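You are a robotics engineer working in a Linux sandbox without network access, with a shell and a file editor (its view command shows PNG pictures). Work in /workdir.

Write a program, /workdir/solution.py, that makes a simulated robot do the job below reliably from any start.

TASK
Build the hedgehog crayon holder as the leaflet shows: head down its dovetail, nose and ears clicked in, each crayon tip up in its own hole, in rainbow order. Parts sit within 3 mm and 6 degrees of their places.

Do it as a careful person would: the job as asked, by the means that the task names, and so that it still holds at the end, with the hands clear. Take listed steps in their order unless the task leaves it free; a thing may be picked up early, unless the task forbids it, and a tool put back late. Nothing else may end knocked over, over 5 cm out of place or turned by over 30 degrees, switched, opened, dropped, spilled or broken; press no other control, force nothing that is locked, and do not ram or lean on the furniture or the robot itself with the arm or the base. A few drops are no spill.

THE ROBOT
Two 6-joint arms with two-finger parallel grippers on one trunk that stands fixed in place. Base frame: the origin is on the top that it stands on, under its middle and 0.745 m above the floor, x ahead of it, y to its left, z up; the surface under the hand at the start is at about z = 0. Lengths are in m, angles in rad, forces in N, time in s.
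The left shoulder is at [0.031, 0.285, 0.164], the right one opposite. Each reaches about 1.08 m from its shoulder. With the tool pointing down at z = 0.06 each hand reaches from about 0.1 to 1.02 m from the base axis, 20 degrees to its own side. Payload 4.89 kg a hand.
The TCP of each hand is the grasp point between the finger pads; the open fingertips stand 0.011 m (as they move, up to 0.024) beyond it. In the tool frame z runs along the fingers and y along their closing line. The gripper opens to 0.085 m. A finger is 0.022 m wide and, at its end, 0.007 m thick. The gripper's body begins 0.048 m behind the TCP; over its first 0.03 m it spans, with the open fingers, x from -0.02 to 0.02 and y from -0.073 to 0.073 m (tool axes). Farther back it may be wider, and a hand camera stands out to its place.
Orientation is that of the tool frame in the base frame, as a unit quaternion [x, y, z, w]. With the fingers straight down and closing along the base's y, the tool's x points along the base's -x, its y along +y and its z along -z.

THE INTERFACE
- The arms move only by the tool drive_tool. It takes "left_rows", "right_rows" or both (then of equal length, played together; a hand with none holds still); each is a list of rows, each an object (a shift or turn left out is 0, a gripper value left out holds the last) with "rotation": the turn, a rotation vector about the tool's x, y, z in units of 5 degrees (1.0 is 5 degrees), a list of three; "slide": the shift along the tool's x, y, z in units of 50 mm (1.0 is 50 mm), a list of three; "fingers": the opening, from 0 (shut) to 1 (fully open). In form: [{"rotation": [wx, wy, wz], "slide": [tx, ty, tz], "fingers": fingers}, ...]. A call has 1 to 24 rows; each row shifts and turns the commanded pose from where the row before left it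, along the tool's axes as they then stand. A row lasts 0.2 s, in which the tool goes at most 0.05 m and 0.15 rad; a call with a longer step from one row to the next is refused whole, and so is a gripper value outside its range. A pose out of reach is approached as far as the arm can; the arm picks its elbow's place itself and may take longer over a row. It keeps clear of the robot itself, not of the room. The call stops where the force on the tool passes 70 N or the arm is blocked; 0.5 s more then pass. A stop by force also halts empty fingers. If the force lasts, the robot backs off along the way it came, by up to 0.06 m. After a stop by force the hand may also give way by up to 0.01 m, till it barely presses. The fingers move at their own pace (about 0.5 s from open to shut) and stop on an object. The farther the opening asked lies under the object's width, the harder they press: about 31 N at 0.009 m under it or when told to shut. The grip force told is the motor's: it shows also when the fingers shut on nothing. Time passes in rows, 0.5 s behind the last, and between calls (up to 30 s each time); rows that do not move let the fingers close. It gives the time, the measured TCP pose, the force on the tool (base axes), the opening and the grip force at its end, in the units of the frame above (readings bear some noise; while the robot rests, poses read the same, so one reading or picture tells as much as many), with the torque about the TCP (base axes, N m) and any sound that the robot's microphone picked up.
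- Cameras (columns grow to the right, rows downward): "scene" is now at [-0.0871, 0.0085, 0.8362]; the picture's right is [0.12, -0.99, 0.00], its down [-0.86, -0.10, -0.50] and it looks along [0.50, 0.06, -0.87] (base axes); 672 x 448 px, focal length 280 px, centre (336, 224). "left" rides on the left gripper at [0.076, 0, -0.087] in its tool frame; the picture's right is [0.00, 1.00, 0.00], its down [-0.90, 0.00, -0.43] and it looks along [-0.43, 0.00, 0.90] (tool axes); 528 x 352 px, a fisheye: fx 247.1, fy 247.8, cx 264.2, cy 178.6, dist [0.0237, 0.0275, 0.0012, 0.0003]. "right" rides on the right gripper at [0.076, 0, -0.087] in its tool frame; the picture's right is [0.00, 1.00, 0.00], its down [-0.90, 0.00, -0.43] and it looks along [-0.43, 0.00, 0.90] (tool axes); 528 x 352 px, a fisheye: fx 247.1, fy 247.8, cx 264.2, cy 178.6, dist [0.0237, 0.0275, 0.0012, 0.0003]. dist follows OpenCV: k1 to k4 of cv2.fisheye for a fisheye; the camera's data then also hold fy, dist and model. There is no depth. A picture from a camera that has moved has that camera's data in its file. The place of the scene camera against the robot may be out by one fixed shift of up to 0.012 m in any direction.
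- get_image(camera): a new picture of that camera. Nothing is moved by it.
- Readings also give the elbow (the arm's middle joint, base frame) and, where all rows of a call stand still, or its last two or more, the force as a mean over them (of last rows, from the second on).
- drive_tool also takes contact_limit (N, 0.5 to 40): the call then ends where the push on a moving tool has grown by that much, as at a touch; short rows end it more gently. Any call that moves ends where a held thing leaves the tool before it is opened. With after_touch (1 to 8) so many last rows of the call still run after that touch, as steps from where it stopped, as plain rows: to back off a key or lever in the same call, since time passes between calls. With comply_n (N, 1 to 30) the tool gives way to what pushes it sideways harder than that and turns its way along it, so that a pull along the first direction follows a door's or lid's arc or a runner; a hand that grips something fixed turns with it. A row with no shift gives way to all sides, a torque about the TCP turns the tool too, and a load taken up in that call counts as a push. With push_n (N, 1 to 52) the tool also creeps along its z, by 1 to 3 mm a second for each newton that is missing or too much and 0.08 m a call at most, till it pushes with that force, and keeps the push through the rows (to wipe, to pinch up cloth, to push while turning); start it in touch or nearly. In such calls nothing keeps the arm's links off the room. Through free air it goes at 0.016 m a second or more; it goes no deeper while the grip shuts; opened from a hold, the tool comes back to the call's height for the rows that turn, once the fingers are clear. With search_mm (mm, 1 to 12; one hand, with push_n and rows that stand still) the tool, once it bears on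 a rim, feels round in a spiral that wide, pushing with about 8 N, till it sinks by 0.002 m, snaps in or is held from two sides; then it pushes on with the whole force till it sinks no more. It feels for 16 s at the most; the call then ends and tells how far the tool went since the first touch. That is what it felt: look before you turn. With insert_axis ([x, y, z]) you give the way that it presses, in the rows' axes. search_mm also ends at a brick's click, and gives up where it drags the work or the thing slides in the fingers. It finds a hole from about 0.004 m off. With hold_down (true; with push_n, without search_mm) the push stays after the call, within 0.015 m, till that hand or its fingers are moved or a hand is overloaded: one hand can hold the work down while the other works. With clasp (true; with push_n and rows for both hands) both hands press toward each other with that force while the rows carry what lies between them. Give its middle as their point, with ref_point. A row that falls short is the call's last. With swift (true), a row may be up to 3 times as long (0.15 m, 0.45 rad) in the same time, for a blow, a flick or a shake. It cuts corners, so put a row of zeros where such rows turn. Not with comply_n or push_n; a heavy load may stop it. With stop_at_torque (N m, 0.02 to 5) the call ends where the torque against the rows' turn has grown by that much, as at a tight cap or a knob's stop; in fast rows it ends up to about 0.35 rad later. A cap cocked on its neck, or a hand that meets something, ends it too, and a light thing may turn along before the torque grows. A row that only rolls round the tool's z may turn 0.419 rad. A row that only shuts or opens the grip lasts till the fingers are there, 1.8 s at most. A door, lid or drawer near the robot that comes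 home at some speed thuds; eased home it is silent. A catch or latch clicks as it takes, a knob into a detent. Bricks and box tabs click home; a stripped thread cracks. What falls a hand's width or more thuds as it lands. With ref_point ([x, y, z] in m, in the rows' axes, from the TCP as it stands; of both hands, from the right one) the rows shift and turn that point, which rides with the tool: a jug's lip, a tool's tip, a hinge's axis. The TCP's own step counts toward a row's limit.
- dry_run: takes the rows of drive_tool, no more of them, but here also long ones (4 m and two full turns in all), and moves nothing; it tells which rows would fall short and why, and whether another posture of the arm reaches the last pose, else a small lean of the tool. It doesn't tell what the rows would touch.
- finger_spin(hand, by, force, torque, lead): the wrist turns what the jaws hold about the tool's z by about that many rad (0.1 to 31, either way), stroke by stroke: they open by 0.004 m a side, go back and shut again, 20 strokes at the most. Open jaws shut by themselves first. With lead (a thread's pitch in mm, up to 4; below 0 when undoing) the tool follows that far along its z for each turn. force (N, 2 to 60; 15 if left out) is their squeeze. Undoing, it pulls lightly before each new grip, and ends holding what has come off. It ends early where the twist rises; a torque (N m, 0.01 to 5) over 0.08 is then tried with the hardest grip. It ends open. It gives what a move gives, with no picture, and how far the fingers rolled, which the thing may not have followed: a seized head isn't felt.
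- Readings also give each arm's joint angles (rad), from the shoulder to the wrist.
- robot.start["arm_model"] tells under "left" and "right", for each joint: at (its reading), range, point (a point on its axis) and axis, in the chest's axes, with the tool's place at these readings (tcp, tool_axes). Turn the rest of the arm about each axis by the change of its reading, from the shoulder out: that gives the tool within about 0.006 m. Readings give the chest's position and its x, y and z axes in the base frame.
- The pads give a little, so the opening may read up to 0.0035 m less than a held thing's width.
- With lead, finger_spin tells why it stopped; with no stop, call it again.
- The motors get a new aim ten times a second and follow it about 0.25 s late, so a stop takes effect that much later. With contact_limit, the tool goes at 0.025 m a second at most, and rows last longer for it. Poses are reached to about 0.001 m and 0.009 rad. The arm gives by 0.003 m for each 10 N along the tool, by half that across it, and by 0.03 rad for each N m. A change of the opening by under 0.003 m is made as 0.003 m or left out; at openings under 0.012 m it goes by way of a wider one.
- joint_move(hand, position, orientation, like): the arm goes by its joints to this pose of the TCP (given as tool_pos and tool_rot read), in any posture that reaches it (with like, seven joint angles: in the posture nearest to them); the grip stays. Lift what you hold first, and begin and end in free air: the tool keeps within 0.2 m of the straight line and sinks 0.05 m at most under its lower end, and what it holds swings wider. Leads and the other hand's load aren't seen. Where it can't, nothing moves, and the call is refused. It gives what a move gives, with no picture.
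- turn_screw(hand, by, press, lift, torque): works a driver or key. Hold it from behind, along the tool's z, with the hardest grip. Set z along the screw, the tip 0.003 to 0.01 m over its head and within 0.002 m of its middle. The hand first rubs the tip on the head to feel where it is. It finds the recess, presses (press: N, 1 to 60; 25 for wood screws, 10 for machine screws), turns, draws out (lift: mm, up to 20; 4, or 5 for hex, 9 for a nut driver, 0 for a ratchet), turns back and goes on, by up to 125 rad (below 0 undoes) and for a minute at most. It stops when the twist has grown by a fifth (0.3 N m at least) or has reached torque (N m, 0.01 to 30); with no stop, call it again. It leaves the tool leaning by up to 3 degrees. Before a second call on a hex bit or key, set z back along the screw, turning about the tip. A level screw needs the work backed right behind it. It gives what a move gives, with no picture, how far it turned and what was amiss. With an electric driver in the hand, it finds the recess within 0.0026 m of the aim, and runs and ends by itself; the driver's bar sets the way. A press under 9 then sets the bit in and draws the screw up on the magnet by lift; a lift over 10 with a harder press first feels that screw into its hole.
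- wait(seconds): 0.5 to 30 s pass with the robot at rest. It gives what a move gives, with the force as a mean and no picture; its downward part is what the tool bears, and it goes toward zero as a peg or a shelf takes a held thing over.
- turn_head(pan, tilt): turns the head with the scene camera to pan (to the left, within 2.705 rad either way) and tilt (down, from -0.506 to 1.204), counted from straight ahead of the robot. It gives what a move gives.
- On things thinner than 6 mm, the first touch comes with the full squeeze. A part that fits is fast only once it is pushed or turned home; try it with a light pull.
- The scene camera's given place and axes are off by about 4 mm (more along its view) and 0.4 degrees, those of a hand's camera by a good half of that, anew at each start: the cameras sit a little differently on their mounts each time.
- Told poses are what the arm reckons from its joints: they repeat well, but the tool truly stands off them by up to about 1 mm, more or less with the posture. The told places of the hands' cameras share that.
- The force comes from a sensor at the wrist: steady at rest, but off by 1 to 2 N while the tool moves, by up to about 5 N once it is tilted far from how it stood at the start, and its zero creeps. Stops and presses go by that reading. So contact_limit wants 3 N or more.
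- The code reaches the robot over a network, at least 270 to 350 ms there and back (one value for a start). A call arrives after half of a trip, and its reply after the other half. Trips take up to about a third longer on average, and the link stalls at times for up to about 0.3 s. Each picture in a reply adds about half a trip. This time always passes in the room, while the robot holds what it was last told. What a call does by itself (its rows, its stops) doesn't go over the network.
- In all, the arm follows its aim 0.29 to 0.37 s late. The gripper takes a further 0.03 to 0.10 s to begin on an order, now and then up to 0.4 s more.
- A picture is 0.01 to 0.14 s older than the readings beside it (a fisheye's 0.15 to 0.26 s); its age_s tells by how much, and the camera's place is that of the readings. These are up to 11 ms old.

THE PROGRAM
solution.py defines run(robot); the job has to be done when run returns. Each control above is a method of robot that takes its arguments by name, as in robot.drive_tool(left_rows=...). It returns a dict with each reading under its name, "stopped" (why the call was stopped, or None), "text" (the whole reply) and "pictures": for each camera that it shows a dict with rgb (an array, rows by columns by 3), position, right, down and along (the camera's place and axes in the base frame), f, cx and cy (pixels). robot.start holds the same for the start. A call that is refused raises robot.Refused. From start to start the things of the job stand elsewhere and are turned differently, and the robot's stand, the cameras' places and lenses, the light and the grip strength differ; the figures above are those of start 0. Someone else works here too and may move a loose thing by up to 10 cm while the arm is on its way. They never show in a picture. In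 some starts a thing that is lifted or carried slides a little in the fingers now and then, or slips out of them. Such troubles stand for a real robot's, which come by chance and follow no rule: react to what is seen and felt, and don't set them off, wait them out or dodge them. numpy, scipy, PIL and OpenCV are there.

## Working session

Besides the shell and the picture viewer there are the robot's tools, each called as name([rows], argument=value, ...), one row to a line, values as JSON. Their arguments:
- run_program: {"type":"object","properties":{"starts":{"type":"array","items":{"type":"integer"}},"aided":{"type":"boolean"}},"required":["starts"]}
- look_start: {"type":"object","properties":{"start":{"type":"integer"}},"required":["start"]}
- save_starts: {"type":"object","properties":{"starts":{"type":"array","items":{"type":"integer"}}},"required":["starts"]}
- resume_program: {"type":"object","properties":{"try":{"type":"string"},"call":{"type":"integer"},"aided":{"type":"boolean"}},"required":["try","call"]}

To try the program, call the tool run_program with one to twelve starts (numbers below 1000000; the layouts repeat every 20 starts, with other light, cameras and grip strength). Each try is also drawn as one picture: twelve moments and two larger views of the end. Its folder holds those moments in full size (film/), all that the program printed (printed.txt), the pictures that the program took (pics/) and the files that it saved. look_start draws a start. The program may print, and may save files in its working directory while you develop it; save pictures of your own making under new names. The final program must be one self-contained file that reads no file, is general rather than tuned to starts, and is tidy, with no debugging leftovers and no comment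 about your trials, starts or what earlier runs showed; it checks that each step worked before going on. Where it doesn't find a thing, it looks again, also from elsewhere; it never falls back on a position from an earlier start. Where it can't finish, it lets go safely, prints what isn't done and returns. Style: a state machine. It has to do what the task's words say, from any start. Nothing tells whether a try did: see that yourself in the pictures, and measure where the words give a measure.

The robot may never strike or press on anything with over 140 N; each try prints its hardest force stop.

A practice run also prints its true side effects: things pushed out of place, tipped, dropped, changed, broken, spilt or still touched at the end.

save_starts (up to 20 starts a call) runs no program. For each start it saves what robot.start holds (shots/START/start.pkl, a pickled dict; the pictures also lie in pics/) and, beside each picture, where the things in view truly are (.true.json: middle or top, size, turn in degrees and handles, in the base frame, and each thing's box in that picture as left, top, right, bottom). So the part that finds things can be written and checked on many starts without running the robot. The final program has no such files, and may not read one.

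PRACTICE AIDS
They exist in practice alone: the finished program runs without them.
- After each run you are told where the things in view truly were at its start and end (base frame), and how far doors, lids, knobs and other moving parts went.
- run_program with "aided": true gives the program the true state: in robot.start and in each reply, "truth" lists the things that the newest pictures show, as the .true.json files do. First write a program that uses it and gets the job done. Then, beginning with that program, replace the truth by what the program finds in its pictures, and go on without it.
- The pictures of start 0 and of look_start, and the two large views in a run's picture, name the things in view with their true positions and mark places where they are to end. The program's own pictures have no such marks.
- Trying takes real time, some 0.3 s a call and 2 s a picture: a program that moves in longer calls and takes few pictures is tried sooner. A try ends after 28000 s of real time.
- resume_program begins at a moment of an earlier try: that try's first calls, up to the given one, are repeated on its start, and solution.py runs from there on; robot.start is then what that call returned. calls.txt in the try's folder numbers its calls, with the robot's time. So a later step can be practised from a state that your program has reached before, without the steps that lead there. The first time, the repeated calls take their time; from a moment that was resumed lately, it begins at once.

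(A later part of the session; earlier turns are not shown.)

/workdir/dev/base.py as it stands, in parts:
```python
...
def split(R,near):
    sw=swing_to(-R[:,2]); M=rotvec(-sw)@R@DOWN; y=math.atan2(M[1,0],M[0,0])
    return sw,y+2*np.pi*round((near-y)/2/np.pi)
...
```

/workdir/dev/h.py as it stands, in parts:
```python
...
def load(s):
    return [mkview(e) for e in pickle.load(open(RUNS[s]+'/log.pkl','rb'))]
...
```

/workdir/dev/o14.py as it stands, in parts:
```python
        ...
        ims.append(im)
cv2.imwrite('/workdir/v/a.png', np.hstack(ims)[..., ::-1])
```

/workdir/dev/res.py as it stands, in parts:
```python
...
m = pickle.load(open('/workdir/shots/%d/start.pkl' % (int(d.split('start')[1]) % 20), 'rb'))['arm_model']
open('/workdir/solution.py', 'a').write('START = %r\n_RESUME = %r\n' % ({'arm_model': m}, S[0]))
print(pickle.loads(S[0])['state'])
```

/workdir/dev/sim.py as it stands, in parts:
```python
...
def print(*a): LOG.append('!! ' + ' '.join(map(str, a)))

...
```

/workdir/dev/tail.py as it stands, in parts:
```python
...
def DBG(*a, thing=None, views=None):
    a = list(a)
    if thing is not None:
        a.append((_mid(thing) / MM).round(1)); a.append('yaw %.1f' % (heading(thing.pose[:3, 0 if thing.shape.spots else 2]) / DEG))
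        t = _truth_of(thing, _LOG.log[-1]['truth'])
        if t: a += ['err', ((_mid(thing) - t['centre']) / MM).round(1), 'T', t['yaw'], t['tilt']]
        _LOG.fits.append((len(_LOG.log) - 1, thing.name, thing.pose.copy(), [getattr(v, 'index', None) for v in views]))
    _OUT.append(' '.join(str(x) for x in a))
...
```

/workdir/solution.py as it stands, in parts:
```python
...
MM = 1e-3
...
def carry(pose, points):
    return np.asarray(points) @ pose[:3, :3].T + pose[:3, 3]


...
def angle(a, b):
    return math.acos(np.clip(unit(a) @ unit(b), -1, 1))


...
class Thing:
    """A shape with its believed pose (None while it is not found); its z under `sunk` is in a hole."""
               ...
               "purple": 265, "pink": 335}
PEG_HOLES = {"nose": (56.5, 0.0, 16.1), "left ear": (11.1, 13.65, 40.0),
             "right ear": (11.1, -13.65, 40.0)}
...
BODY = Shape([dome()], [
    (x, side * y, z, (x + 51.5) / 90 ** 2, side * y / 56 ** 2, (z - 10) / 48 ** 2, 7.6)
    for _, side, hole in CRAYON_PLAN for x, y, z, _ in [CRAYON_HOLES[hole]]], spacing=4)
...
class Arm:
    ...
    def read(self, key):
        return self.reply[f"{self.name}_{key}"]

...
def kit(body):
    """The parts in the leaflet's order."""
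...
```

run_program(starts=[102,103,104,105,106,107,108,109,110,111,112,113])

```text
start 102: the program ran to its end; ended at 910 s after 403 calls; force stops 0; side effects: none; picture: runs/035_start102/film.png
truly, at the start (base frame, m): hedgehog head middle [0.391, 0.156, 0.029], turned 31.0 degrees; red jumbo crayon middle [0.36, -0.202, 0.053], turned -90.0 degrees; orange jumbo crayon middle [0.26, -0.248, 0.053], turned -90.0 degrees; yellow jumbo crayon middle [0.36, -0.294, 0.053], turned -90.0 degrees; green jumbo crayon middle [0.26, -0.156, 0.053], turned -90.0 degrees; teal jumbo crayon middle [0.26, -0.294, 0.053], turned -90.0 degrees; blue jumbo crayon middle [0.36, -0.248, 0.053], turned -90.0 degrees; purple jumbo crayon middle [0.26, -0.202, 0.053], turned -90.0 degrees; pink jumbo crayon middle [0.36, -0.156, 0.053], turned -90.0 degrees; hedgehog nose middle [0.293, 0.307, 0.016], turned -21.0 degrees; hedgehog ear middle [0.312, 0.129, 0.016], turned -70.0 degrees; hedgehog ear middle [0.306, 0.174, 0.016], turned 14.0 degrees; hedgehog leaflet middle [0.593, 0.015, 0.133], turned -89.0 degrees; hedgehog body middle [0.315, -0.028, 0.038], turned -90.0 degrees
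truly, at the end (base frame, m): hedgehog head middle [0.314, 0.072, 0.029], turned -89.0 degrees; red jumbo crayon middle [0.29, 0.017, 0.083], turned -90.0 degrees; orange jumbo crayon middle [0.29, -0.018, 0.085], turned -89.0 degrees; yellow jumbo crayon middle [0.292, -0.051, 0.08], turned -88.0 degrees; green jumbo crayon middle [0.295, -0.082, 0.069], turned -88.0 degrees; teal jumbo crayon middle [0.341, 0.017, 0.083], turned -87.0 degrees; blue jumbo crayon middle [0.342, -0.017, 0.085], turned -90.0 degrees; purple jumbo crayon middle [0.341, -0.05, 0.08], turned -91.0 degrees; pink jumbo crayon middle [0.338, -0.082, 0.068], turned -116.0 degrees; hedgehog nose middle [0.313, 0.099, 0.028], turned 91.0 degrees; hedgehog ear middle [0.301, 0.054, 0.052], turned 121.0 degrees; hedgehog ear middle [0.328, 0.055, 0.052], turned 60.0 degrees
The hedgehog is built.

start 103: the program ran to its end; ended at 1001 s after 411 calls; force stops 0; side effects: none; picture: runs/035_start103/film.png
truly, at the start (base frame, m): hedgehog head middle [0.397, 0.249, 0.029], turned 168.0 degrees; red jumbo crayon middle [0.36, -0.152, 0.053], turned -90.0 degrees; orange jumbo crayon middle [0.26, -0.198, 0.053], turned -90.0 degrees; yellow jumbo crayon middle [0.36, -0.244, 0.053], turned -90.0 degrees; green jumbo crayon middle [0.26, -0.106, 0.053], turned -90.0 degrees; teal jumbo crayon middle [0.26, -0.244, 0.053], turned -90.0 degrees; blue jumbo crayon middle [0.36, -0.198, 0.053], turned -90.0 degrees; purple jumbo crayon middle [0.26, -0.152, 0.053], turned -90.0 degrees; pink jumbo crayon middle [0.36, -0.106, 0.053], turned -90.0 degrees; hedgehog nose middle [0.308, 0.28, 0.016], turned 13.0 degrees; hedgehog ear middle [0.359, 0.154, 0.016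], turned 160.0 degrees; hedgehog ear middle [0.313, 0.231, 0.016], turned 33.0 degrees; hedgehog leaflet middle [0.594, -0.028, 0.133], turned -89.0 degrees
truly, at the end (base frame, m): hedgehog head middle [0.315, 0.121, 0.029], turned -89.0 degrees; red jumbo crayon middle [0.29, 0.066, 0.083], turned -89.0 degrees; orange jumbo crayon middle [0.29, 0.031, 0.085], turned -89.0 degrees; yellow jumbo crayon middle [0.292, -0.002, 0.08], turned -87.0 degrees; green jumbo crayon middle [0.295, -0.033, 0.068], turned -87.0 degrees; teal jumbo crayon middle [0.341, 0.067, 0.083], turned 103.0 degrees; blue jumbo crayon middle [0.342, 0.032, 0.085], turned -89.0 degrees; purple jumbo crayon middle [0.341, -0.001, 0.08], turned -91.0 degrees; pink jumbo crayon middle [0.339, -0.033, 0.068], turned -99.0 degrees; hedgehog nose middle [0.314, 0.148, 0.028], turned 62.0 degrees; hedgehog ear middle [0.329, 0.104, 0.052], turned 61.0 degrees; hedgehog ear middle [0.302, 0.103, 0.052], turned 91.0 degrees
The hedgehog is built.

start 104: the program ran to its end; ended at 1008 s after 426 calls; force stops 0; side effects: none; picture: runs/035_start104/film.png
truly, at the start (base frame, m): hedgehog head middle [0.443, 0.204, 0.029], turned 61.0 degrees; red jumbo crayon middle [0.41, -0.102, 0.053], turned -90.0 degrees; orange jumbo crayon middle [0.31, -0.148, 0.053], turned -90.0 degrees; yellow jumbo crayon middle [0.41, -0.194, 0.053], turned -90.0 degrees; green jumbo crayon middle [0.31, -0.056, 0.053], turned -90.0 degrees; teal jumbo crayon middle [0.31, -0.194, 0.053], turned -90.0 degrees; blue jumbo crayon middle [0.41, -0.148, 0.053], turned -90.0 degrees; purple jumbo crayon middle [0.31, -0.102, 0.053], turned -90.0 degrees; pink jumbo crayon middle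 [0.41, -0.056, 0.053], turned -90.0 degrees; hedgehog nose middle [0.306, 0.402, 0.016], turned -100.0 degrees; hedgehog ear middle [0.474, 0.135, 0.016], turned -21.0 degrees; hedgehog ear middle [0.318, 0.181, 0.016], turned -20.0 degrees; hedgehog leaflet middle [0.644, 0.073, 0.133], turned -90.0 degrees; hedgehog body middle [0.365, 0.072, 0.038], turned -90.0 degrees
truly, at the end (base frame, m): hedgehog head middle [0.366, 0.172, 0.029], turned -89.0 degrees; red jumbo crayon middle [0.341, 0.117, 0.083], turned -90.0 degrees; orange jumbo crayon middle [0.342, 0.083, 0.085], turned -89.0 degrees; yellow jumbo crayon middle [0.343, 0.05, 0.08], turned -88.0 degrees; green jumbo crayon middle [0.346, 0.018, 0.068], turned -86.0 degrees; teal jumbo crayon middle [0.393, 0.118, 0.083], turned -87.0 degrees; blue jumbo crayon middle [0.393, 0.084, 0.085], turned -90.0 degrees; purple jumbo crayon middle [0.392, 0.05, 0.08], turned -92.0 degrees; pink jumbo crayon middle [0.389, 0.019, 0.068], turned -94.0 degrees; hedgehog nose middle [0.366, 0.2, 0.028], turned 90.0 degrees; hedgehog ear middle [0.353, 0.155, 0.052], turned 90.0 degrees; hedgehog ear middle [0.38, 0.155, 0.052], turned 61.0 degrees
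head: it is not seen where it was expected
The hedgehog is built.

start 105: the program ran to its end; ended at 873 s after 391 calls; force stops 0; side effects: none; picture: runs/035_start105/film.png
truly, at the start (base frame, m): hedgehog head middle [0.398, 0.239, 0.029], turned -49.0 degrees; red jumbo crayon middle [0.41, -0.102, 0.053], turned -90.0 degrees; orange jumbo crayon middle [0.31, -0.148, 0.053], turned -90.0 degrees; yellow jumbo crayon middle [0.41, -0.194, 0.053], turned -90.0 degrees; green jumbo crayon middle [0.31, -0.056, 0.053], turned -90.0 degrees; teal jumbo crayon middle [0.31, -0.194, 0.053], turned -90.0 degrees; blue jumbo crayon middle [0.41, -0.148, 0.053], turned -90.0 degrees; purple jumbo crayon middle [0.31, -0.102, 0.053], turned -90.0 degrees; pink jumbo crayon middle [0.41, -0.056, 0.053], turned -90.0 degrees; hedgehog nose middle [0.293, 0.177, 0.016], turned -154.0 degrees; hedgehog ear middle [0.352, 0.316, 0.016], turned 133.0 degrees; hedgehog ear middle [0.488, 0.314, 0.016], turned 97.0 degrees; hedgehog leaflet middle [0.635, 0.128, 0.133], turned -88.0 degrees; hedgehog body middle [0.365, 0.071, 0.038], turned -90.0 degrees; hedgehog kit board middle [0.345, 0.1, 0.013], turned -90.0 degrees
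truly, at the end (base frame, m): hedgehog head middle [0.367, 0.173, 0.029], turned -90.0 degrees; red jumbo crayon middle [0.342, 0.119, 0.083], turned -91.0 degrees; orange jumbo crayon middle [0.341, 0.084, 0.085], turned -90.0 degrees; yellow jumbo crayon middle [0.343, 0.051, 0.08], turned -89.0 degrees; green jumbo crayon middle [0.346, 0.02, 0.068], turned -87.0 degrees; teal jumbo crayon middle [0.393, 0.119, 0.083], turned -88.0 degrees; blue jumbo crayon middle [0.393, 0.084, 0.085], turned -89.0 degrees; purple jumbo crayon middle [0.392, 0.051, 0.08], turned -91.0 degrees; pink jumbo crayon middle [0.389, 0.019, 0.068], turned -95.0 degrees; hedgehog nose middle [0.367, 0.201, 0.028], turned 92.0 degrees; hedgehog ear middle [0.354, 0.156, 0.052], turned 90.0 degrees; hedgehog ear middle [0.381, 0.156, 0.052], turned 61.0 degrees
The hedgehog is built.

start 106: the program ran to its end; ended at 1049 s after 464 calls; force stops 0; side effects: none; picture: runs/035_start106/film.png
truly, at the start (base frame, m): hedgehog head middle [0.419, 0.191, 0.029], turned 92.0 degrees; red jumbo crayon middle [0.41, -0.202, 0.053], turned -90.0 degrees; orange jumbo crayon middle [0.31, -0.248, 0.053], turned -90.0 degrees; yellow jumbo crayon middle [0.41, -0.294, 0.053], turned -90.0 degrees; green jumbo crayon middle [0.31, -0.156, 0.053], turned -90.0 degrees; teal jumbo crayon middle [0.31, -0.294, 0.053], turned -90.0 degrees; blue jumbo crayon middle [0.41, -0.248, 0.053], turned -90.0 degrees; purple jumbo crayon middle [0.31, -0.202, 0.053], turned -90.0 degrees; pink jumbo crayon middle [0.41, -0.156, 0.053], turned -90.0 degrees; hedgehog nose middle [0.399, 0.272, 0.016], turned 148.0 degrees; hedgehog ear middle [0.409, 0.065, 0.016], turned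 124.0 degrees; hedgehog ear middle [0.478, -0.001, 0.016], turned -54.0 degrees; hedgehog leaflet middle [0.645, 0.087, 0.133], turned -89.0 degrees; hedgehog body middle [0.365, -0.029, 0.038], turned -90.0 degrees
truly, at the end (base frame, m): hedgehog head middle [0.368, 0.072, 0.029], turned -89.0 degrees; red jumbo crayon middle [0.343, 0.017, 0.083], turned -91.0 degrees; orange jumbo crayon middle [0.343, -0.017, 0.085], turned -89.0 degrees; yellow jumbo crayon middle [0.344, -0.05, 0.08], turned -88.0 degrees; green jumbo crayon middle [0.348, -0.081, 0.068], turned -88.0 degrees; teal jumbo crayon middle [0.394, 0.018, 0.083], turned -87.0 degrees; blue jumbo crayon middle [0.395, -0.016, 0.085], turned -89.0 degrees; purple jumbo crayon middle [0.393, -0.049, 0.08], turned -92.0 degrees; pink jumbo crayon middle [0.391, -0.081, 0.068], turned -95.0 degrees; hedgehog nose middle [0.367, 0.1, 0.028], turned 90.0 degrees; hedgehog ear middle [0.354, 0.055, 0.052], turned 120.0 degrees; hedgehog ear middle [0.381, 0.055, 0.052], turned 61.0 degrees
nose: it is not seen where it was expected
The hedgehog is built.

start 107: the program ran to its end; ended at 894 s after 388 calls; force stops 0; side effects: none; picture: runs/035_start107/film.png
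truly, at the start (base frame, m): hedgehog head middle [0.387, 0.179, 0.029], turned 122.0 degrees; red jumbo crayon middle [0.41, -0.202, 0.053], turned -90.0 degrees; orange jumbo crayon middle [0.31, -0.248, 0.053], turned -90.0 degrees; yellow jumbo crayon middle [0.41, -0.294, 0.053], turned -90.0 degrees; green jumbo crayon middle [0.31, -0.156, 0.053], turned -90.0 degrees; teal jumbo crayon middle [0.31, -0.294, 0.053], turned -90.0 degrees; blue jumbo crayon middle [0.41, -0.248, 0.053], turned -90.0 degrees; purple jumbo crayon middle [0.31, -0.202, 0.053], turned -90.0 degrees; pink jumbo crayon middle [0.41, -0.156, 0.053], turned -90.0 degrees; hedgehog nose middle [0.351, 0.335, 0.016], turned -76.0 degrees; hedgehog ear middle [0.464, 0.124, 0.016], turned -36.0 degrees; hedgehog ear middle [0.469, 0.038, 0.016], turned -48.0 degrees; hedgehog leaflet middle [0.645, 0.058, 0.133], turned -90.0 degrees; hedgehog body middle [0.365, -0.029, 0.038], turned -90.0 degrees; hedgehog kit board middle [0.345, 0.0, 0.013], turned -90.0 degrees
truly, at the end (base frame, m): hedgehog head middle [0.365, 0.069, 0.029], turned -89.0 degrees; red jumbo crayon middle [0.34, 0.014, 0.083], turned -91.0 degrees; orange jumbo crayon middle [0.34, -0.02, 0.085], turned -90.0 degrees; yellow jumbo crayon middle [0.342, -0.053, 0.08], turned -89.0 degrees; green jumbo crayon middle [0.345, -0.085, 0.069], turned -88.0 degrees; teal jumbo crayon middle [0.392, 0.014, 0.083], turned -88.0 degrees; blue jumbo crayon middle [0.392, -0.02, 0.085], turned -90.0 degrees; purple jumbo crayon middle [0.391, -0.053, 0.08], turned -92.0 degrees; pink jumbo crayon middle [0.389, -0.084, 0.068], turned -100.0 degrees; hedgehog nose middle [0.364, 0.097, 0.028], turned 91.0 degrees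; hedgehog ear middle [0.352, 0.051, 0.052], turned 122.0 degrees; hedgehog ear middle [0.379, 0.052, 0.052], turned 62.0 degrees
The hedgehog is built.

start 108: the program ran to its end; ended at 878 s after 381 calls; force stops 0; side effects: none; picture: runs/035_start108/film.png
truly, at the start (base frame, m): hedgehog head middle [0.332, 0.25, 0.029], turned 69.0 degrees; red jumbo crayon middle [0.36, -0.102, 0.053], turned -90.0 degrees; orange jumbo crayon middle [0.26, -0.148, 0.053], turned -90.0 degrees; yellow jumbo crayon middle [0.36, -0.194, 0.053], turned -90.0 degrees; green jumbo crayon middle [0.26, -0.056, 0.053], turned -90.0 degrees; teal jumbo crayon middle [0.26, -0.194, 0.053], turned -90.0 degrees; blue jumbo crayon middle [0.36, -0.148, 0.053], turned -90.0 degrees; purple jumbo crayon middle [0.26, -0.102, 0.053], turned -90.0 degrees; pink jumbo crayon middle [0.36, -0.056, 0.053], turned -90.0 degrees; hedgehog nose middle [0.316, 0.335, 0.016], turned -138.0 degrees; hedgehog ear middle [0.398, 0.163, 0.016], turned 52.0 degrees; hedgehog ear middle [0.448, 0.144, 0.016], turned 166.0 degrees; hedgehog leaflet middle [0.592, 0.065, 0.133], turned -91.0 degrees
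truly, at the end (base frame, m): hedgehog head middle [0.318, 0.174, 0.029], turned -91.0 degrees; red jumbo crayon middle [0.291, 0.12, 0.083], turned -150.0 degrees; orange jumbo crayon middle [0.29, 0.086, 0.085], turned -93.0 degrees; yellow jumbo crayon middle [0.291, 0.053, 0.08], turned -91.0 degrees; green jumbo crayon middle [0.292, 0.021, 0.068], turned -88.0 degrees; teal jumbo crayon middle [0.343, 0.118, 0.083], turned -90.0 degrees; blue jumbo crayon middle [0.341, 0.085, 0.085], turned -93.0 degrees; purple jumbo crayon middle [0.339, 0.051, 0.08], turned -94.0 degrees; pink jumbo crayon middle [0.335, 0.02, 0.068], turned -97.0 degrees; hedgehog nose middle [0.319, 0.202, 0.028], turned 58.0 degrees; hedgehog ear middle [0.304, 0.157, 0.052], turned 89.0 degrees; hedgehog ear middle [0.331, 0.156, 0.052], turned 59.0 degrees
The hedgehog is built.

start 109: the program ran to its end; ended at 1134 s after 482 calls; force stops 0; side effects: none; picture: runs/035_start109/film.png
truly, at the start (base frame, m): hedgehog head middle [0.401, 0.141, 0.029], turned -125.0 degrees; red jumbo crayon middle [0.41, -0.202, 0.053], turned -90.0 degrees; orange jumbo crayon middle [0.31, -0.248, 0.053], turned -90.0 degrees; yellow jumbo crayon middle [0.41, -0.294, 0.053], turned -90.0 degrees; green jumbo crayon middle [0.31, -0.156, 0.053], turned -90.0 degrees; teal jumbo crayon middle [0.31, -0.294, 0.053], turned -90.0 degrees; blue jumbo crayon middle [0.41, -0.248, 0.053], turned -90.0 degrees; purple jumbo crayon middle [0.31, -0.202, 0.053], turned -90.0 degrees; pink jumbo crayon middle [0.41, -0.156, 0.053], turned -90.0 degrees; hedgehog nose middle [0.328, 0.314, 0.016], turned 179.0 degrees; hedgehog ear middle [0.448, 0.033, 0.016],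 turned -63.0 degrees; hedgehog ear middle [0.535, 0.082, 0.011], turned -107.0 degrees; hedgehog leaflet middle [0.639, -0.03, 0.133], turned -89.0 degrees; hedgehog body middle [0.365, -0.028, 0.038], turned -90.0 degrees; hedgehog kit board middle [0.345, 0.0, 0.013], turned -90.0 degrees
truly, at the end (base frame, m): hedgehog head middle [0.367, 0.073, 0.029], turned -90.0 degrees; red jumbo crayon middle [0.341, 0.018, 0.083], turned -92.0 degrees; orange jumbo crayon middle [0.341, -0.015, 0.085], turned -90.0 degrees; yellow jumbo crayon middle [0.342, -0.049, 0.08], turned -89.0 degrees; green jumbo crayon middle [0.345, -0.08, 0.068], turned -88.0 degrees; teal jumbo crayon middle [0.392, 0.018, 0.083], turned -88.0 degrees; blue jumbo crayon middle [0.393, -0.016, 0.085], turned -92.0 degrees; purple jumbo crayon middle [0.391, -0.049, 0.08], turned -93.0 degrees; pink jumbo crayon middle [0.388, -0.081, 0.068], turned -95.0 degrees; hedgehog nose middle [0.366, 0.101, 0.028], turned 89.0 degrees; hedgehog ear middle [0.353, 0.056, 0.052], turned 119.0 degrees; hedgehog ear middle [0.38, 0.056, 0.052], turned 29.0 degrees
right ear: the fingers did not close on it as planned
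right ear: it is not seen where it was expected
The hedgehog is built.

start 110: the program ran to its end; ended at 847 s after 370 calls; force stops 0; side effects: none; picture: runs/035_start110/film.png
truly, at the start (base frame, m): hedgehog head middle [0.409, 0.006, 0.029], turned 7.0 degrees; red jumbo crayon middle [0.41, -0.302, 0.053], turned -90.0 degrees; orange jumbo crayon middle [0.31, -0.348, 0.053], turned -90.0 degrees; yellow jumbo crayon middle [0.41, -0.394, 0.053], turned -90.0 degrees; green jumbo crayon middle [0.31, -0.256, 0.053], turned -90.0 degrees; teal jumbo crayon middle [0.31, -0.394, 0.053], turned -90.0 degrees; blue jumbo crayon middle [0.41, -0.348, 0.053], turned -90.0 degrees; purple jumbo crayon middle [0.31, -0.302, 0.053], turned -90.0 degrees; pink jumbo crayon middle [0.41, -0.256, 0.053], turned -90.0 degrees; hedgehog nose middle [0.329, 0.193, 0.016], turned 140.0 degrees; hedgehog ear middle [0.443, 0.098, 0.016], turned 80.0 degrees; hedgehog ear middle [0.363, 0.061, 0.016], turned -16.0 degrees; hedgehog leaflet middle [0.642, -0.093, 0.133], turned -89.0 degrees; hedgehog body middle [0.365, -0.129, 0.038], turned -90.0 degrees; hedgehog kit board middle [0.345, -0.1, 0.013], turned -90.0 degrees
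truly, at the end (base frame, m): hedgehog head middle [0.362, -0.028, 0.029], turned -88.0 degrees; red jumbo crayon middle [0.338, -0.084, 0.083], turned -89.0 degrees; orange jumbo crayon middle [0.338, -0.118, 0.085], turned -88.0 degrees; yellow jumbo crayon middle [0.341, -0.151, 0.08], turned -87.0 degrees; green jumbo crayon middle [0.345, -0.183, 0.068], turned -85.0 degrees; teal jumbo crayon middle [0.389, -0.082, 0.083], turned -86.0 degrees; blue jumbo crayon middle [0.39, -0.117, 0.085], turned -88.0 degrees; purple jumbo crayon middle [0.39, -0.15, 0.08], turned -90.0 degrees; pink jumbo crayon middle [0.388, -0.182, 0.068], turned -93.0 degrees; hedgehog nose middle [0.361, -0.001, 0.028], turned 92.0 degrees; hedgehog ear middle [0.376, -0.045, 0.052], turned 62.0 degrees; hedgehog ear middle [0.349, -0.046, 0.052], turned 121.0 degrees
The hedgehog is built.

start 111: the program ran to its end; ended at 994 s after 432 calls; force stops 0; side effects: none; picture: runs/035_start111/film.png
truly, at the start (base frame, m): hedgehog head middle [0.346, 0.26, 0.029], turned 155.0 degrees; red jumbo crayon middle [0.36, -0.152, 0.053], turned -90.0 degrees; orange jumbo crayon middle [0.26, -0.198, 0.053], turned -90.0 degrees; yellow jumbo crayon middle [0.36, -0.244, 0.053], turned -90.0 degrees; green jumbo crayon middle [0.26, -0.106, 0.053], turned -90.0 degrees; teal jumbo crayon middle [0.26, -0.244, 0.053], turned -90.0 degrees; blue jumbo crayon middle [0.36, -0.198, 0.053], turned -90.0 degrees; purple jumbo crayon middle [0.26, -0.152, 0.053], turned -90.0 degrees; pink jumbo crayon middle [0.36, -0.106, 0.053], turned -90.0 degrees; hedgehog nose middle [0.255, 0.119, 0.016], turned 155.0 degrees; hedgehog ear middle [0.33, 0.13, 0.016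], turned -11.0 degrees; hedgehog ear middle [0.369, 0.186, 0.016], turned -23.0 degrees; hedgehog leaflet middle [0.585, 0.072, 0.133], turned -88.0 degrees; hedgehog body middle [0.315, 0.021, 0.038], turned -90.0 degrees; hedgehog kit board middle [0.295, 0.05, 0.013], turned -90.0 degrees
truly, at the end (base frame, m): hedgehog head middle [0.314, 0.122, 0.029], turned -89.0 degrees; red jumbo crayon middle [0.289, 0.067, 0.083], turned -90.0 degrees; orange jumbo crayon middle [0.289, 0.033, 0.085], turned -88.0 degrees; yellow jumbo crayon middle [0.292, 0.0, 0.08], turned -88.0 degrees; green jumbo crayon middle [0.294, -0.032, 0.068], turned -87.0 degrees; teal jumbo crayon middle [0.34, 0.068, 0.083], turned -88.0 degrees; blue jumbo crayon middle [0.341, 0.034, 0.085], turned -91.0 degrees; purple jumbo crayon middle [0.34, 0.0, 0.08], turned -93.0 degrees; pink jumbo crayon middle [0.337, -0.031, 0.068], turned -94.0 degrees; hedgehog nose middle [0.313, 0.15, 0.028], turned 59.0 degrees; hedgehog ear middle [0.3, 0.105, 0.052], turned 88.0 degrees; hedgehog ear middle [0.327, 0.105, 0.052], turned 61.0 degrees
The hedgehog is built.

start 112: the program ran to its end; ended at 896 s after 389 calls; force stops 0; side effects: none; picture: runs/035_start112/film.png
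truly, at the start (base frame, m): hedgehog head middle [0.417, 0.214, 0.029], turned 14.0 degrees; red jumbo crayon middle [0.41, -0.152, 0.053], turned -90.0 degrees; orange jumbo crayon middle [0.31, -0.198, 0.053], turned -90.0 degrees; yellow jumbo crayon middle [0.41, -0.244, 0.053], turned -90.0 degrees; green jumbo crayon middle [0.31, -0.106, 0.053], turned -90.0 degrees; teal jumbo crayon middle [0.31, -0.244, 0.053], turned -90.0 degrees; blue jumbo crayon middle [0.41, -0.198, 0.053], turned -90.0 degrees; purple jumbo crayon middle [0.31, -0.152, 0.053], turned -90.0 degrees; pink jumbo crayon middle [0.41, -0.106, 0.053], turned -90.0 degrees; hedgehog nose middle [0.295, 0.36, 0.016], turned -134.0 degrees; hedgehog ear middle [0.473, 0.006, 0.016], turned 12.0 degrees; hedgehog ear middle [0.447, -0.024, 0.016], turned -115.0 degrees; hedgehog leaflet middle [0.635, 0.05, 0.133], turned -90.0 degrees; hedgehog body middle [0.365, 0.021, 0.038], turned -90.0 degrees; hedgehog kit board middle [0.345, 0.05, 0.013], turned -90.0 degrees
truly, at the end (base frame, m): hedgehog head middle [0.363, 0.125, 0.029], turned -89.0 degrees; red jumbo crayon middle [0.338, 0.069, 0.083], turned -90.0 degrees; orange jumbo crayon middle [0.339, 0.035, 0.085], turned -89.0 degrees; yellow jumbo crayon middle [0.34, 0.002, 0.08], turned -88.0 degrees; green jumbo crayon middle [0.344, -0.029, 0.068], turned -86.0 degrees; teal jumbo crayon middle [0.39, 0.07, 0.083], turned -87.0 degrees; blue jumbo crayon middle [0.39, 0.036, 0.085], turned -90.0 degrees; purple jumbo crayon middle [0.389, 0.003, 0.08], turned -92.0 degrees; pink jumbo crayon middle [0.388, -0.028, 0.068], turned -108.0 degrees; hedgehog nose middle [0.363, 0.152, 0.028], turned 89.0 degrees; hedgehog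 ear middle [0.35, 0.107, 0.052], turned 149.0 degrees; hedgehog ear middle [0.377, 0.107, 0.052], turned 62.0 degrees
The hedgehog is built.

start 113: the program ran to its end; ended at 1042 s after 438 calls; force stops 0; side effects: none; picture: runs/035_start113/film.png
truly, at the start (base frame, m): hedgehog head middle [0.458, 0.209, 0.029], turned -152.0 degrees; red jumbo crayon middle [0.41, -0.202, 0.053], turned -90.0 degrees; orange jumbo crayon middle [0.31, -0.248, 0.053], turned -90.0 degrees; yellow jumbo crayon middle [0.41, -0.294, 0.053], turned -90.0 degrees; green jumbo crayon middle [0.31, -0.156, 0.053], turned -90.0 degrees; teal jumbo crayon middle [0.31, -0.294, 0.053], turned -90.0 degrees; blue jumbo crayon middle [0.41, -0.248, 0.053], turned -90.0 degrees; purple jumbo crayon middle [0.31, -0.202, 0.053], turned -90.0 degrees; pink jumbo crayon middle [0.41, -0.156, 0.053], turned -90.0 degrees; hedgehog nose middle [0.351, 0.296, 0.016], turned 14.0 degrees; hedgehog ear middle [0.483, 0.134, 0.016], turned 90.0 degrees; hedgehog ear middle [0.387, 0.144, 0.016], turned 159.0 degrees; hedgehog leaflet middle [0.644, -0.054, 0.133], turned -90.0 degrees; hedgehog body middle [0.365, -0.029, 0.038], turned -90.0 degrees; hedgehog kit board middle [0.345, 0.0, 0.013], turned -90.0 degrees
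truly, at the end (base frame, m): hedgehog head middle [0.367, 0.073, 0.029], turned -89.0 degrees; red jumbo crayon middle [0.342, 0.018, 0.083], turned -90.0 degrees; orange jumbo crayon middle [0.342, -0.016, 0.085], turned -89.0 degrees; yellow jumbo crayon middle [0.344, -0.05, 0.08], turned -89.0 degrees; green jumbo crayon middle [0.347, -0.081, 0.068], turned -87.0 degrees; teal jumbo crayon middle [0.394, 0.018, 0.083], turned -88.0 degrees; blue jumbo crayon middle [0.394, -0.016, 0.085], turned -90.0 degrees; purple jumbo crayon middle [0.393, -0.049, 0.08], turned -92.0 degrees; pink jumbo crayon middle [0.39, -0.081, 0.068], turned -94.0 degrees; hedgehog nose middle [0.367, 0.101, 0.028], turned 91.0 degrees; hedgehog ear middle [0.381, 0.056, 0.052], turned 61.0 degrees; hedgehog ear middle [0.354, 0.055, 0.052], turned 120.0 degrees
head: it is not seen where it was expected
The hedgehog is built.
```

```bash
cd /workdir; ls runs/035_start102 runs/035_start102/film; cat runs/035_start109/printed.txt; grep -l -i -E "truly|middle" runs/035_start102/* 2>/dev/null; tail -3 runs/035_start102/calls.txt
```

```text
runs/035_start102:
calls.txt
film
film.png
pics
printed.txt
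solution.py

runs/035_start102/film:
00_0s.png
01_23s.png
02_50s.png
03_115s.png
04_179s.png
05_229s.png
06_286s.png
07_357s.png
08_444s.png
09_619s.png
10_768s.png
11_910s.png
right ear: the fingers did not close on it as planned
right ear: it is not seen where it was expected
The hedgehog is built.
runs/035_start102/solution.py
401 900.7 s dry_run
402 906.5 s drive_tool
403 909.9 s drive_tool
```

View /workdir/runs/035_start109/film.png

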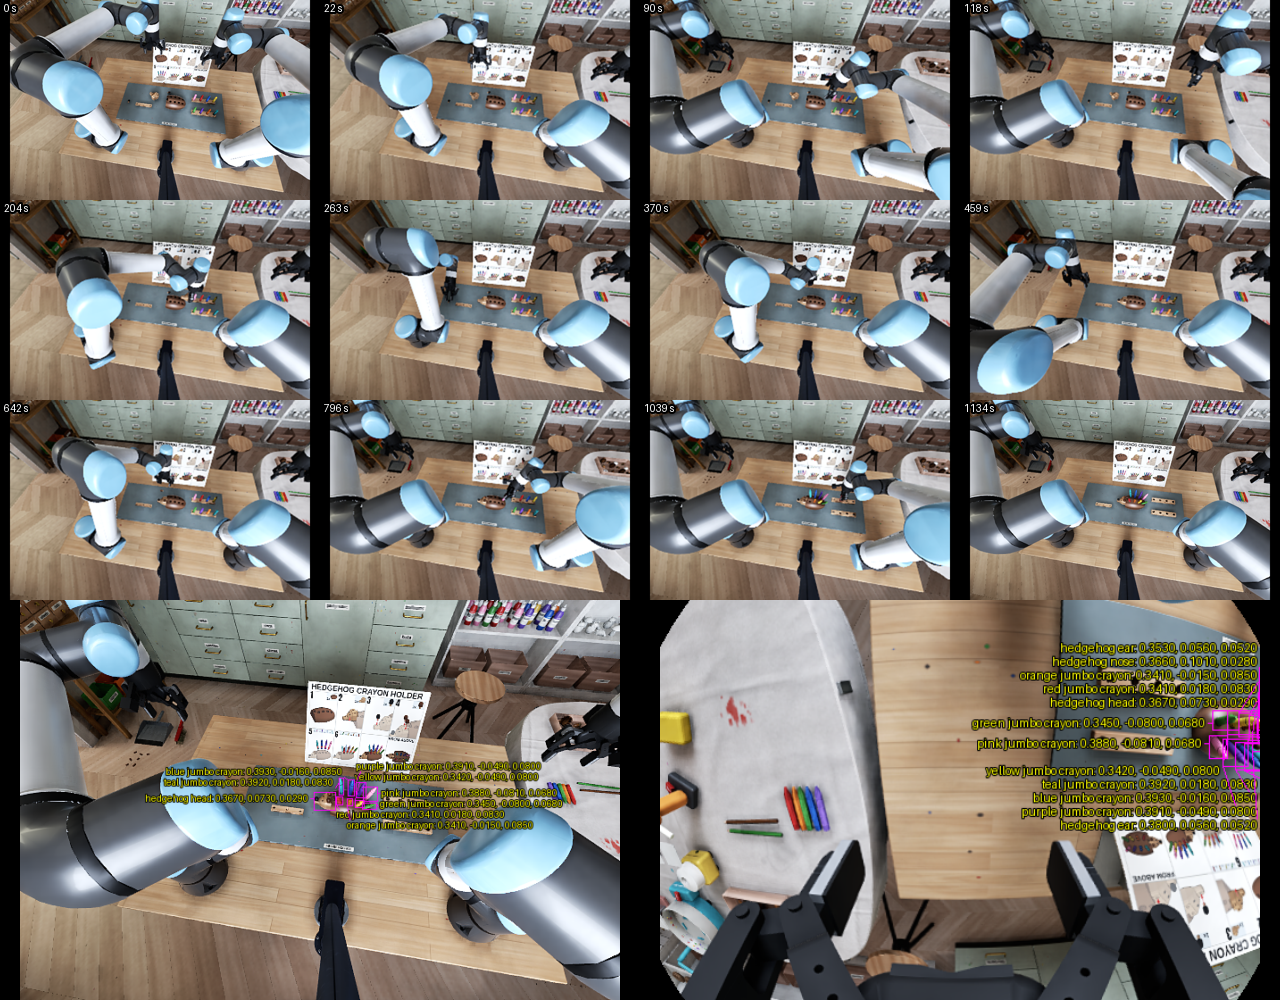

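```bash
cd /workdir; cat > dev/end035.txt <<'E'
102 314 72 29 290 17 83 290 -18 85 292 -51 80 295 -82 69 341 17 83 342 -17 85 341 -50 80 338 -82 68 313 99 28 301 54 52 328 55 52
103 315 121 29 290 66 83 290 31 85 292 -2 80 295 -33 68 341 67 83 342 32 85 341 -1 80 339 -33 68 314 148 28 329 104 52 302 103 52
104 366 172 29 341 117 83 342 83 85 343 50 80 346 18 68 393 118 83 393 84 85 392 50 80 389 19 68 366 200 28 353 155 52 380 155 52
105 367 173 29 342 119 83 341 84 85 343 51 80 346 20 68 393 119 83 393 84 85 392 51 80 389 19 68 367 201 28 354 156 52 381 156 52
106 368 72 29 343 17 83 343 -17 85 344 -50 80 348 -81 68 394 18 83 395 -16 85 393 -49 80 391 -81 68 367 100 28 354 55 52 381 55 52
107 365 69 29 340 14 83 340 -20 85 342 -53 80 345 -85 69 392 14 83 392 -20 85 391 -53 80 389 -84 68 364 97 28 352 51 52 379 52 52
108 318 174 29 291 120 83 290 86 85 291 53 80 292 21 68 343 118 83 341 85 85 339 51 80 335 20 68 319 202 28 304 157 52 331 156 52
109 367 73 29 341 18 83 341 -15 85 342 -49 80 345 -80 68 392 18 83 393 -16 85 391 -49 80 388 -81 68 366 101 28 353 56 52 380 56 52
110 362 -28 29 338 -84 83 338 -118 85 341 -151 80 345 -183 68 389 -82 83 390 -117 85 390 -150 80 388 -182 68 361 -1 28 376 -45 52 349 -46 52
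111 314 122 29 289 67 83 289 33 85 292 0 80 294 -32 68 340 68 83 341 34 85 340 0 80 337 -31 68 313 150 28 300 105 52 327 105 52
112 363 125 29 338 69 83 339 35 85 340 2 80 344 -29 68 390 70 83 390 36 85 389 3 80 388 -28 68 363 152 28 350 107 52 377 107 52
113 367 73 29 342 18 83 342 -16 85 344 -50 80 347 -81 68 394 18 83 394 -16 85 393 -49 80 390 -81 68 367 101 28 381 56 52 354 55 52
E
cat > dev/chk.py <<'E'
import sys, glob, numpy as np, cv2
exec(open('/workdir/solution.py').read())
body = Thing('body', BODY, np.eye(4)); P = {p.name: p for p in kit(body)}
P['head'].pose = P['head'].goal
order = 'head red orange yellow green teal blue purple pink nose'.split() + ['left ear', 'right ear']
ref = np.array([carry(P[n].goal, (P[n].shape.skin.min(0) + P[n].shape.skin.max(0)) / 2) for n in order]) / MM
for l in open(sys.argv[1]):
    v = np.array(l.split(), float); X = v[1:].reshape(-1, 3)
    if X[-2, 0] > X[-1, 0]: X[[-2, -1]] = X[[-1, -2]]
    a, b = (Z[:, 0] + 1j * Z[:, 1] for Z in (ref, X)); a0, b0 = a - a.mean(), b - b.mean()
    r = np.vdot(a0, b0); r /= abs(r); e = np.hypot(abs(a0 * r - b0), X[:, 2] - ref[:, 2] - 9)
    print(int(v[0]), 'yaw %.1f' % np.angle(r, deg=True), 'worst %.1f mm' % e.max(), order[e.argmax()])
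ims = []
for d in sorted(glob.glob('/workdir/runs/%s_*' % sys.argv[2])):
    f = sorted(glob.glob(d + '/pics/*.png'), key=lambda s: int(s.split('/')[-1].split('_')[0]))[-1]
    im = cv2.imread(f)[40:280, 114:414]; im = cv2.resize(im, None, fx=1.1, fy=1.1, interpolation=cv2.INTER_CUBIC)
    cv2.putText(im, d[-3:], (5, 20), 0, 0.7, (0, 255, 255), 2); ims.append(im)
while len(ims) % 4: ims.append(ims[0] * 0)
cv2.imwrite('/workdir/v/a.png', np.vstack([np.hstack(ims[i:i + 4]) for i in range(0, len(ims), 4)]))
E
python dev/chk.py dev/end035.txt 035
```

```text
102 yaw 91.0 worst 2.6 mm blue
103 yaw 90.8 worst 2.5 mm orange
104 yaw 90.5 worst 2.7 mm teal
105 yaw 90.0 worst 2.7 mm orange
106 yaw 90.7 worst 2.7 mm blue
107 yaw 90.7 worst 2.5 mm teal
108 yaw 88.3 worst 2.7 mm teal
109 yaw 90.0 worst 2.7 mm blue
110 yaw 91.6 worst 2.8 mm orange
111 yaw 90.9 worst 2.5 mm blue
112 yaw 90.9 worst 2.4 mm yellow
113 yaw 90.5 worst 2.5 mm teal
```

View /workdir/v/a.png

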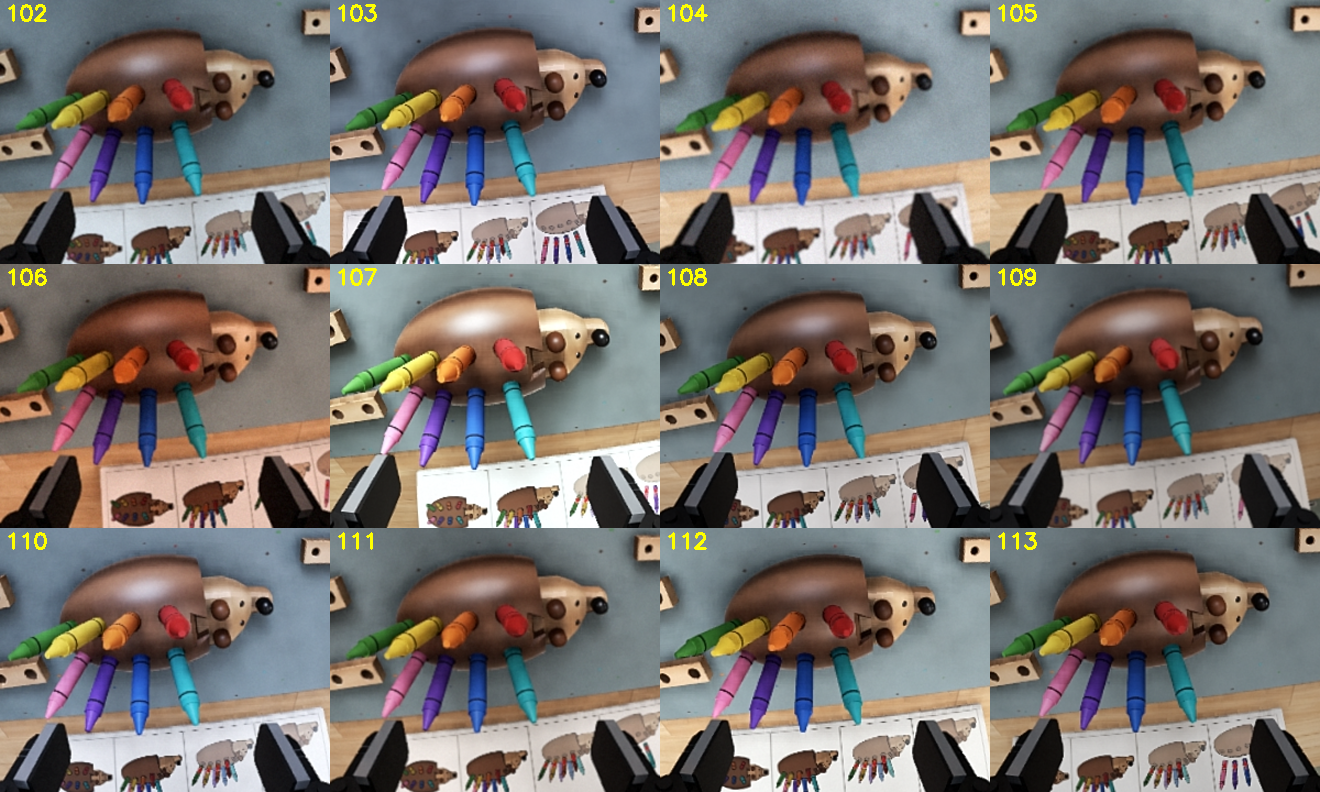

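```bash
cd /workdir; cat > dev/chk2.py <<'E'
import sys, numpy as np, json, glob
exec(open('/workdir/solution.py').read())
np.set_printoptions(suppress=True, precision=1, linewidth=200)
body = Thing('body', BODY, np.eye(4)); P = {p.name: p for p in kit(body)}
P['head'].pose = P['head'].goal
order = 'head red orange yellow green teal blue purple pink nose'.split() + ['left ear', 'right ear']
def box(n):
    s = carry(P[n].goal, np.concatenate(P[n].shape.lumps)); return (s.min(0) + s.max(0)) / 2
for name, ref in (('own middle', [carry(P[n].goal, (P[n].shape.skin.min(0) + P[n].shape.skin.max(0)) / 2) for n in order]), ('upright box', [box(n) for n in order])):
    ref = np.array(ref) / MM; E = []
    for l in open(sys.argv[1]):
        v = np.array(l.split(), float); X = v[1:].reshape(-1, 3)
        if X[-2, 0] > X[-1, 0]: X[[-2, -1]] = X[[-1, -2]]
        a, b = (Z[:, 0] + 1j * Z[:, 1] for Z in (ref, X)); a0, b0 = a - a.mean(), b - b.mean()
        r = np.vdot(a0, b0); r /= abs(r); d = b0 / r - a0
        E.append(np.c_[d.real, d.imag, X[:, 2] - ref[:, 2] - 9])
    E = np.array(E); print(name)
    for n, m, w in zip(order, E.mean(0), np.linalg.norm(E, axis=2).max(0)): print('  %-10s' % n, m, 'worst %.1f' % w)
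    print('  worst spread about the mean %.1f' % np.linalg.norm(E - E.mean(0), axis=2).max())
E
python dev/chk2.py dev/end035.txt; python - <<'E'
import pickle
L = pickle.load(open('/workdir/runs/032_start80/log.pkl','rb'))
for t in L[-1]['truth']:
    if 'blue' in t['name'] or 'green' in t['name']: print(t)
for t in L[2]['truth'] + L[5]['truth']:
    if 'blue' in t['name']: print(t)
E
```

```text
own middle
  head       [ 0.3 -0.   0. ] worst 0.8
  red        [0.9 1.8 0.4] worst 2.4
  orange     [0.2 2.1 0.9] worst 2.8
  yellow     [-0.3  1.7  0.3] worst 2.4
  green      [-0.8  1.2  0. ] worst 2.0
  teal       [ 0.9 -2.1  0.4] worst 2.7
  blue       [ 0.2 -2.1  0.9] worst 2.7
  purple     [-0.4 -1.7  0.3] worst 2.0
  pink       [-1.  -1.1 -0.1] worst 2.1
  nose       [-0.2  0.2  0.4] worst 0.9
  left ear   [ 0.2 -0.2  0.5] worst 0.8
  right ear  [0.3 0.1 0.5] worst 0.8
  worst spread about the mean 1.2
upright box
  head       [ 0.8 -0.   0. ] worst 1.2
  red        [2.4 3.5 1.1] worst 4.7
  orange     [0.5 3.8 1.5] worst 4.7
  yellow     [-1.3  3.4  1. ] worst 4.4
  green      [-2.6  2.9  1.1] worst 4.6
  teal       [ 2.4 -3.8  1.1] worst 5.0
  blue       [ 0.4 -3.8  1.5] worst 4.6
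  purple     [-1.4 -3.4  1. ] worst 4.1
  pink       [-2.8 -2.7  0.9] worst 4.5
  nose       [0.3 0.2 0.4] worst 1.0
  left ear   [ 0.6 -0.2  0.5] worst 1.1
  right ear  [0.7 0.1 0.5] worst 1.2
  worst spread about the mean 1.2
{'name': 'green jumbo crayon', 'centre': [0.343, -0.084, 0.068], 'size': [0.014, 0.014, 0.088], 'yaw': -87.0, 'tilt': 29, 'foot_top_z': [0.025, 0.112]}
{'name': 'blue jumbo crayon', 'centre': [0.391, -0.02, 0.085], 'size': [0.014, 0.014, 0.088], 'yaw': -92.0, 'tilt': 17, 'foot_top_z': [0.041, 0.129]}
{'name': 'blue jumbo crayon', 'centre': [0.41, -0.248, 0.053], 'size': [0.014, 0.014, 0.088], 'yaw': -90.0, 'tilt': 0, 'foot_top_z': [0.009, 0.097]}
{'name': 'blue jumbo crayon', 'centre': [0.41, -0.248, 0.053], 'size': [0.014, 0.014, 0.088], 'yaw': -90.0, 'tilt': 0, 'foot_top_z': [0.009, 0.097]}
```

```bash
cd /workdir; ls start0 start0/pics shots/0 shots/0/pics pics | head -50; cat start0/pics/000_scene.json | head -40; python - <<'E'
import json,glob
for f in glob.glob('/workdir/shots/0/pics/*scene*.true.json'):
    d=json.load(open(f)); print(type(d)); 
    for t in (d if isinstance(d,list) else d.items()): print(str(t)[:300])
E
```

```text
pics:

shots/0:
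pics
start.pkl

shots/0/pics:
000_left.json
000_left.png
000_left.true.json
000_right.json
000_right.png
000_right.true.json
000_scene.json
000_scene.png
000_scene.true.json

start0:
pics

start0/pics:
000_left.json
000_left.png
000_right.json
000_right.png
000_scene.json
000_scene.png
{"position": [-0.0871, 0.0085, 0.8362], "right": [0.1153, -0.9933, 0.0], "down": [-0.8595, -0.0998, -0.5014], "along": [0.498, 0.0578, -0.8652], "f": 279.7, "cx": 336.0, "cy": 224.0, "age_s": 0.04}<class 'dict'>
('time_s', 0.0)
('things', [{'name': 'hedgehog head', 'centre': [0.389, 0.122, 0.029], 'size': [0.076, 0.054, 0.04], 'yaw': 57.0, 'tilt': 0, 'foot_top_z': [0.009, 0.049], 'box': [307, 206, 329, 228]}, {'name': 'red jumbo crayon', 'centre': [0.41, -0.202, 0.053], 'size': [0.014, 0.014, 0.088], 'yaw': -90.0, 'tilt': 
```

View /workdir/start0/pics/000_left.png

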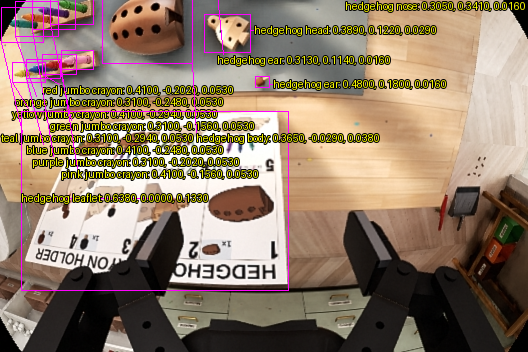

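```bash
cd /workdir; python - <<'E'
import glob, re, numpy as np, collections, pickle
np.set_printoptions(suppress=True, precision=2, linewidth=200)
P = collections.defaultdict(list); S = collections.defaultdict(list); T = collections.defaultdict(list)
for d in glob.glob('runs/032_*'):
    cur = None
    for l in open(d + '/dbg.txt'):
        if l.startswith('--'): w = l.split(); cur = (w[1], ' '.join(w[2:-3]))
        elif l.startswith('  probe'):
            v = re.findall(r'\[([^\]]*)\]', l); P[cur[1]].append(np.array(v[1].split(), float))
        elif l.startswith('  seat') and cur[0] == 'verify':
            v = re.findall(r'\[([^\]]*)\]', l); S[cur[1]].append(np.array((v[0] + ' ' + v[1]).split(), float))
    for t in pickle.load(open(d + '/log.pkl', 'rb'))[-1]['truth']: T[t['name'].split()[0]].append([t['tilt'], *t['foot_top_z']])
for k in P:
    p = np.array(P[k]); p = p[p[:, 2] < 5]
    print('%-9s' % k, 'touch', len(p), np.median(p, 0) if len(p) else '', 'seat', np.median(S[k], 0), 'truth', np.mean(T[k], 0) * (1, 1000, 1000) if k in T else '', np.ptp(np.array(T[k])[:, 0]) if k in T else '')
E
```

```text
head      touch 11 [-1.41 -0.11  0.16] seat [-1.2 -0.4  0.   0.   0.   0.1] truth  
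nose      touch 12 [-0.1   0.1   2.65] seat [ 0.8  -0.15  0.    0.    0.    0.  ] truth  
left ear  touch 7 [-0.04  0.2   4.2 ] seat [0.55 0.   0.   0.   0.   0.  ] truth  
right ear touch 11 [-0.09 -0.07  3.22] seat [ 0.4  -0.15  0.    0.    0.    0.  ] truth  
pink      touch 12 [ 0.11 -0.08  1.73] seat [-1.1   0.    0.15 -0.8   1.35  0.  ] truth [ 29.    25.08 111.92] 0.0
purple    touch 12 [-0.03  0.1   1.83] seat [-0.95 -0.05  0.6  -1.75  2.1   0.  ] truth [ 20.  36. 125.] 0.0
blue      touch 12 [0.07 0.09 2.17] seat [-1.85 -0.2   0.4  -1.75  2.9   0.  ] truth [ 16.92  41.   129.  ] 1.0
teal      touch 12 [-0.05 -0.06  1.97] seat [-2.9 -0.5  0.1 -2.5  3.   0. ] truth [ 18.  39. 128.] 0.0
green     touch 12 [0.   0.38 1.33] seat [-0.5   0.3   1.05  1.25  2.35  0.  ] truth [ 28.83  25.   112.  ] 1.0
yellow    touch 12 [0.09 0.17 2.02] seat [-2.    0.3   1.    1.55  2.9   0.  ] truth [ 19.75  36.   125.  ] 1.0
orange    touch 12 [-0.17  0.08  1.79] seat [-1.4  -0.05  0.7   2.2   2.55  0.  ] truth [ 16.58  41.   129.17] 1.0
red       touch 12 [-0.29 -0.01  1.55] seat [-1.55  0.35  0.2   2.55  1.5   0.  ] truth [ 18.08  39.   128.  ] 1.0
```

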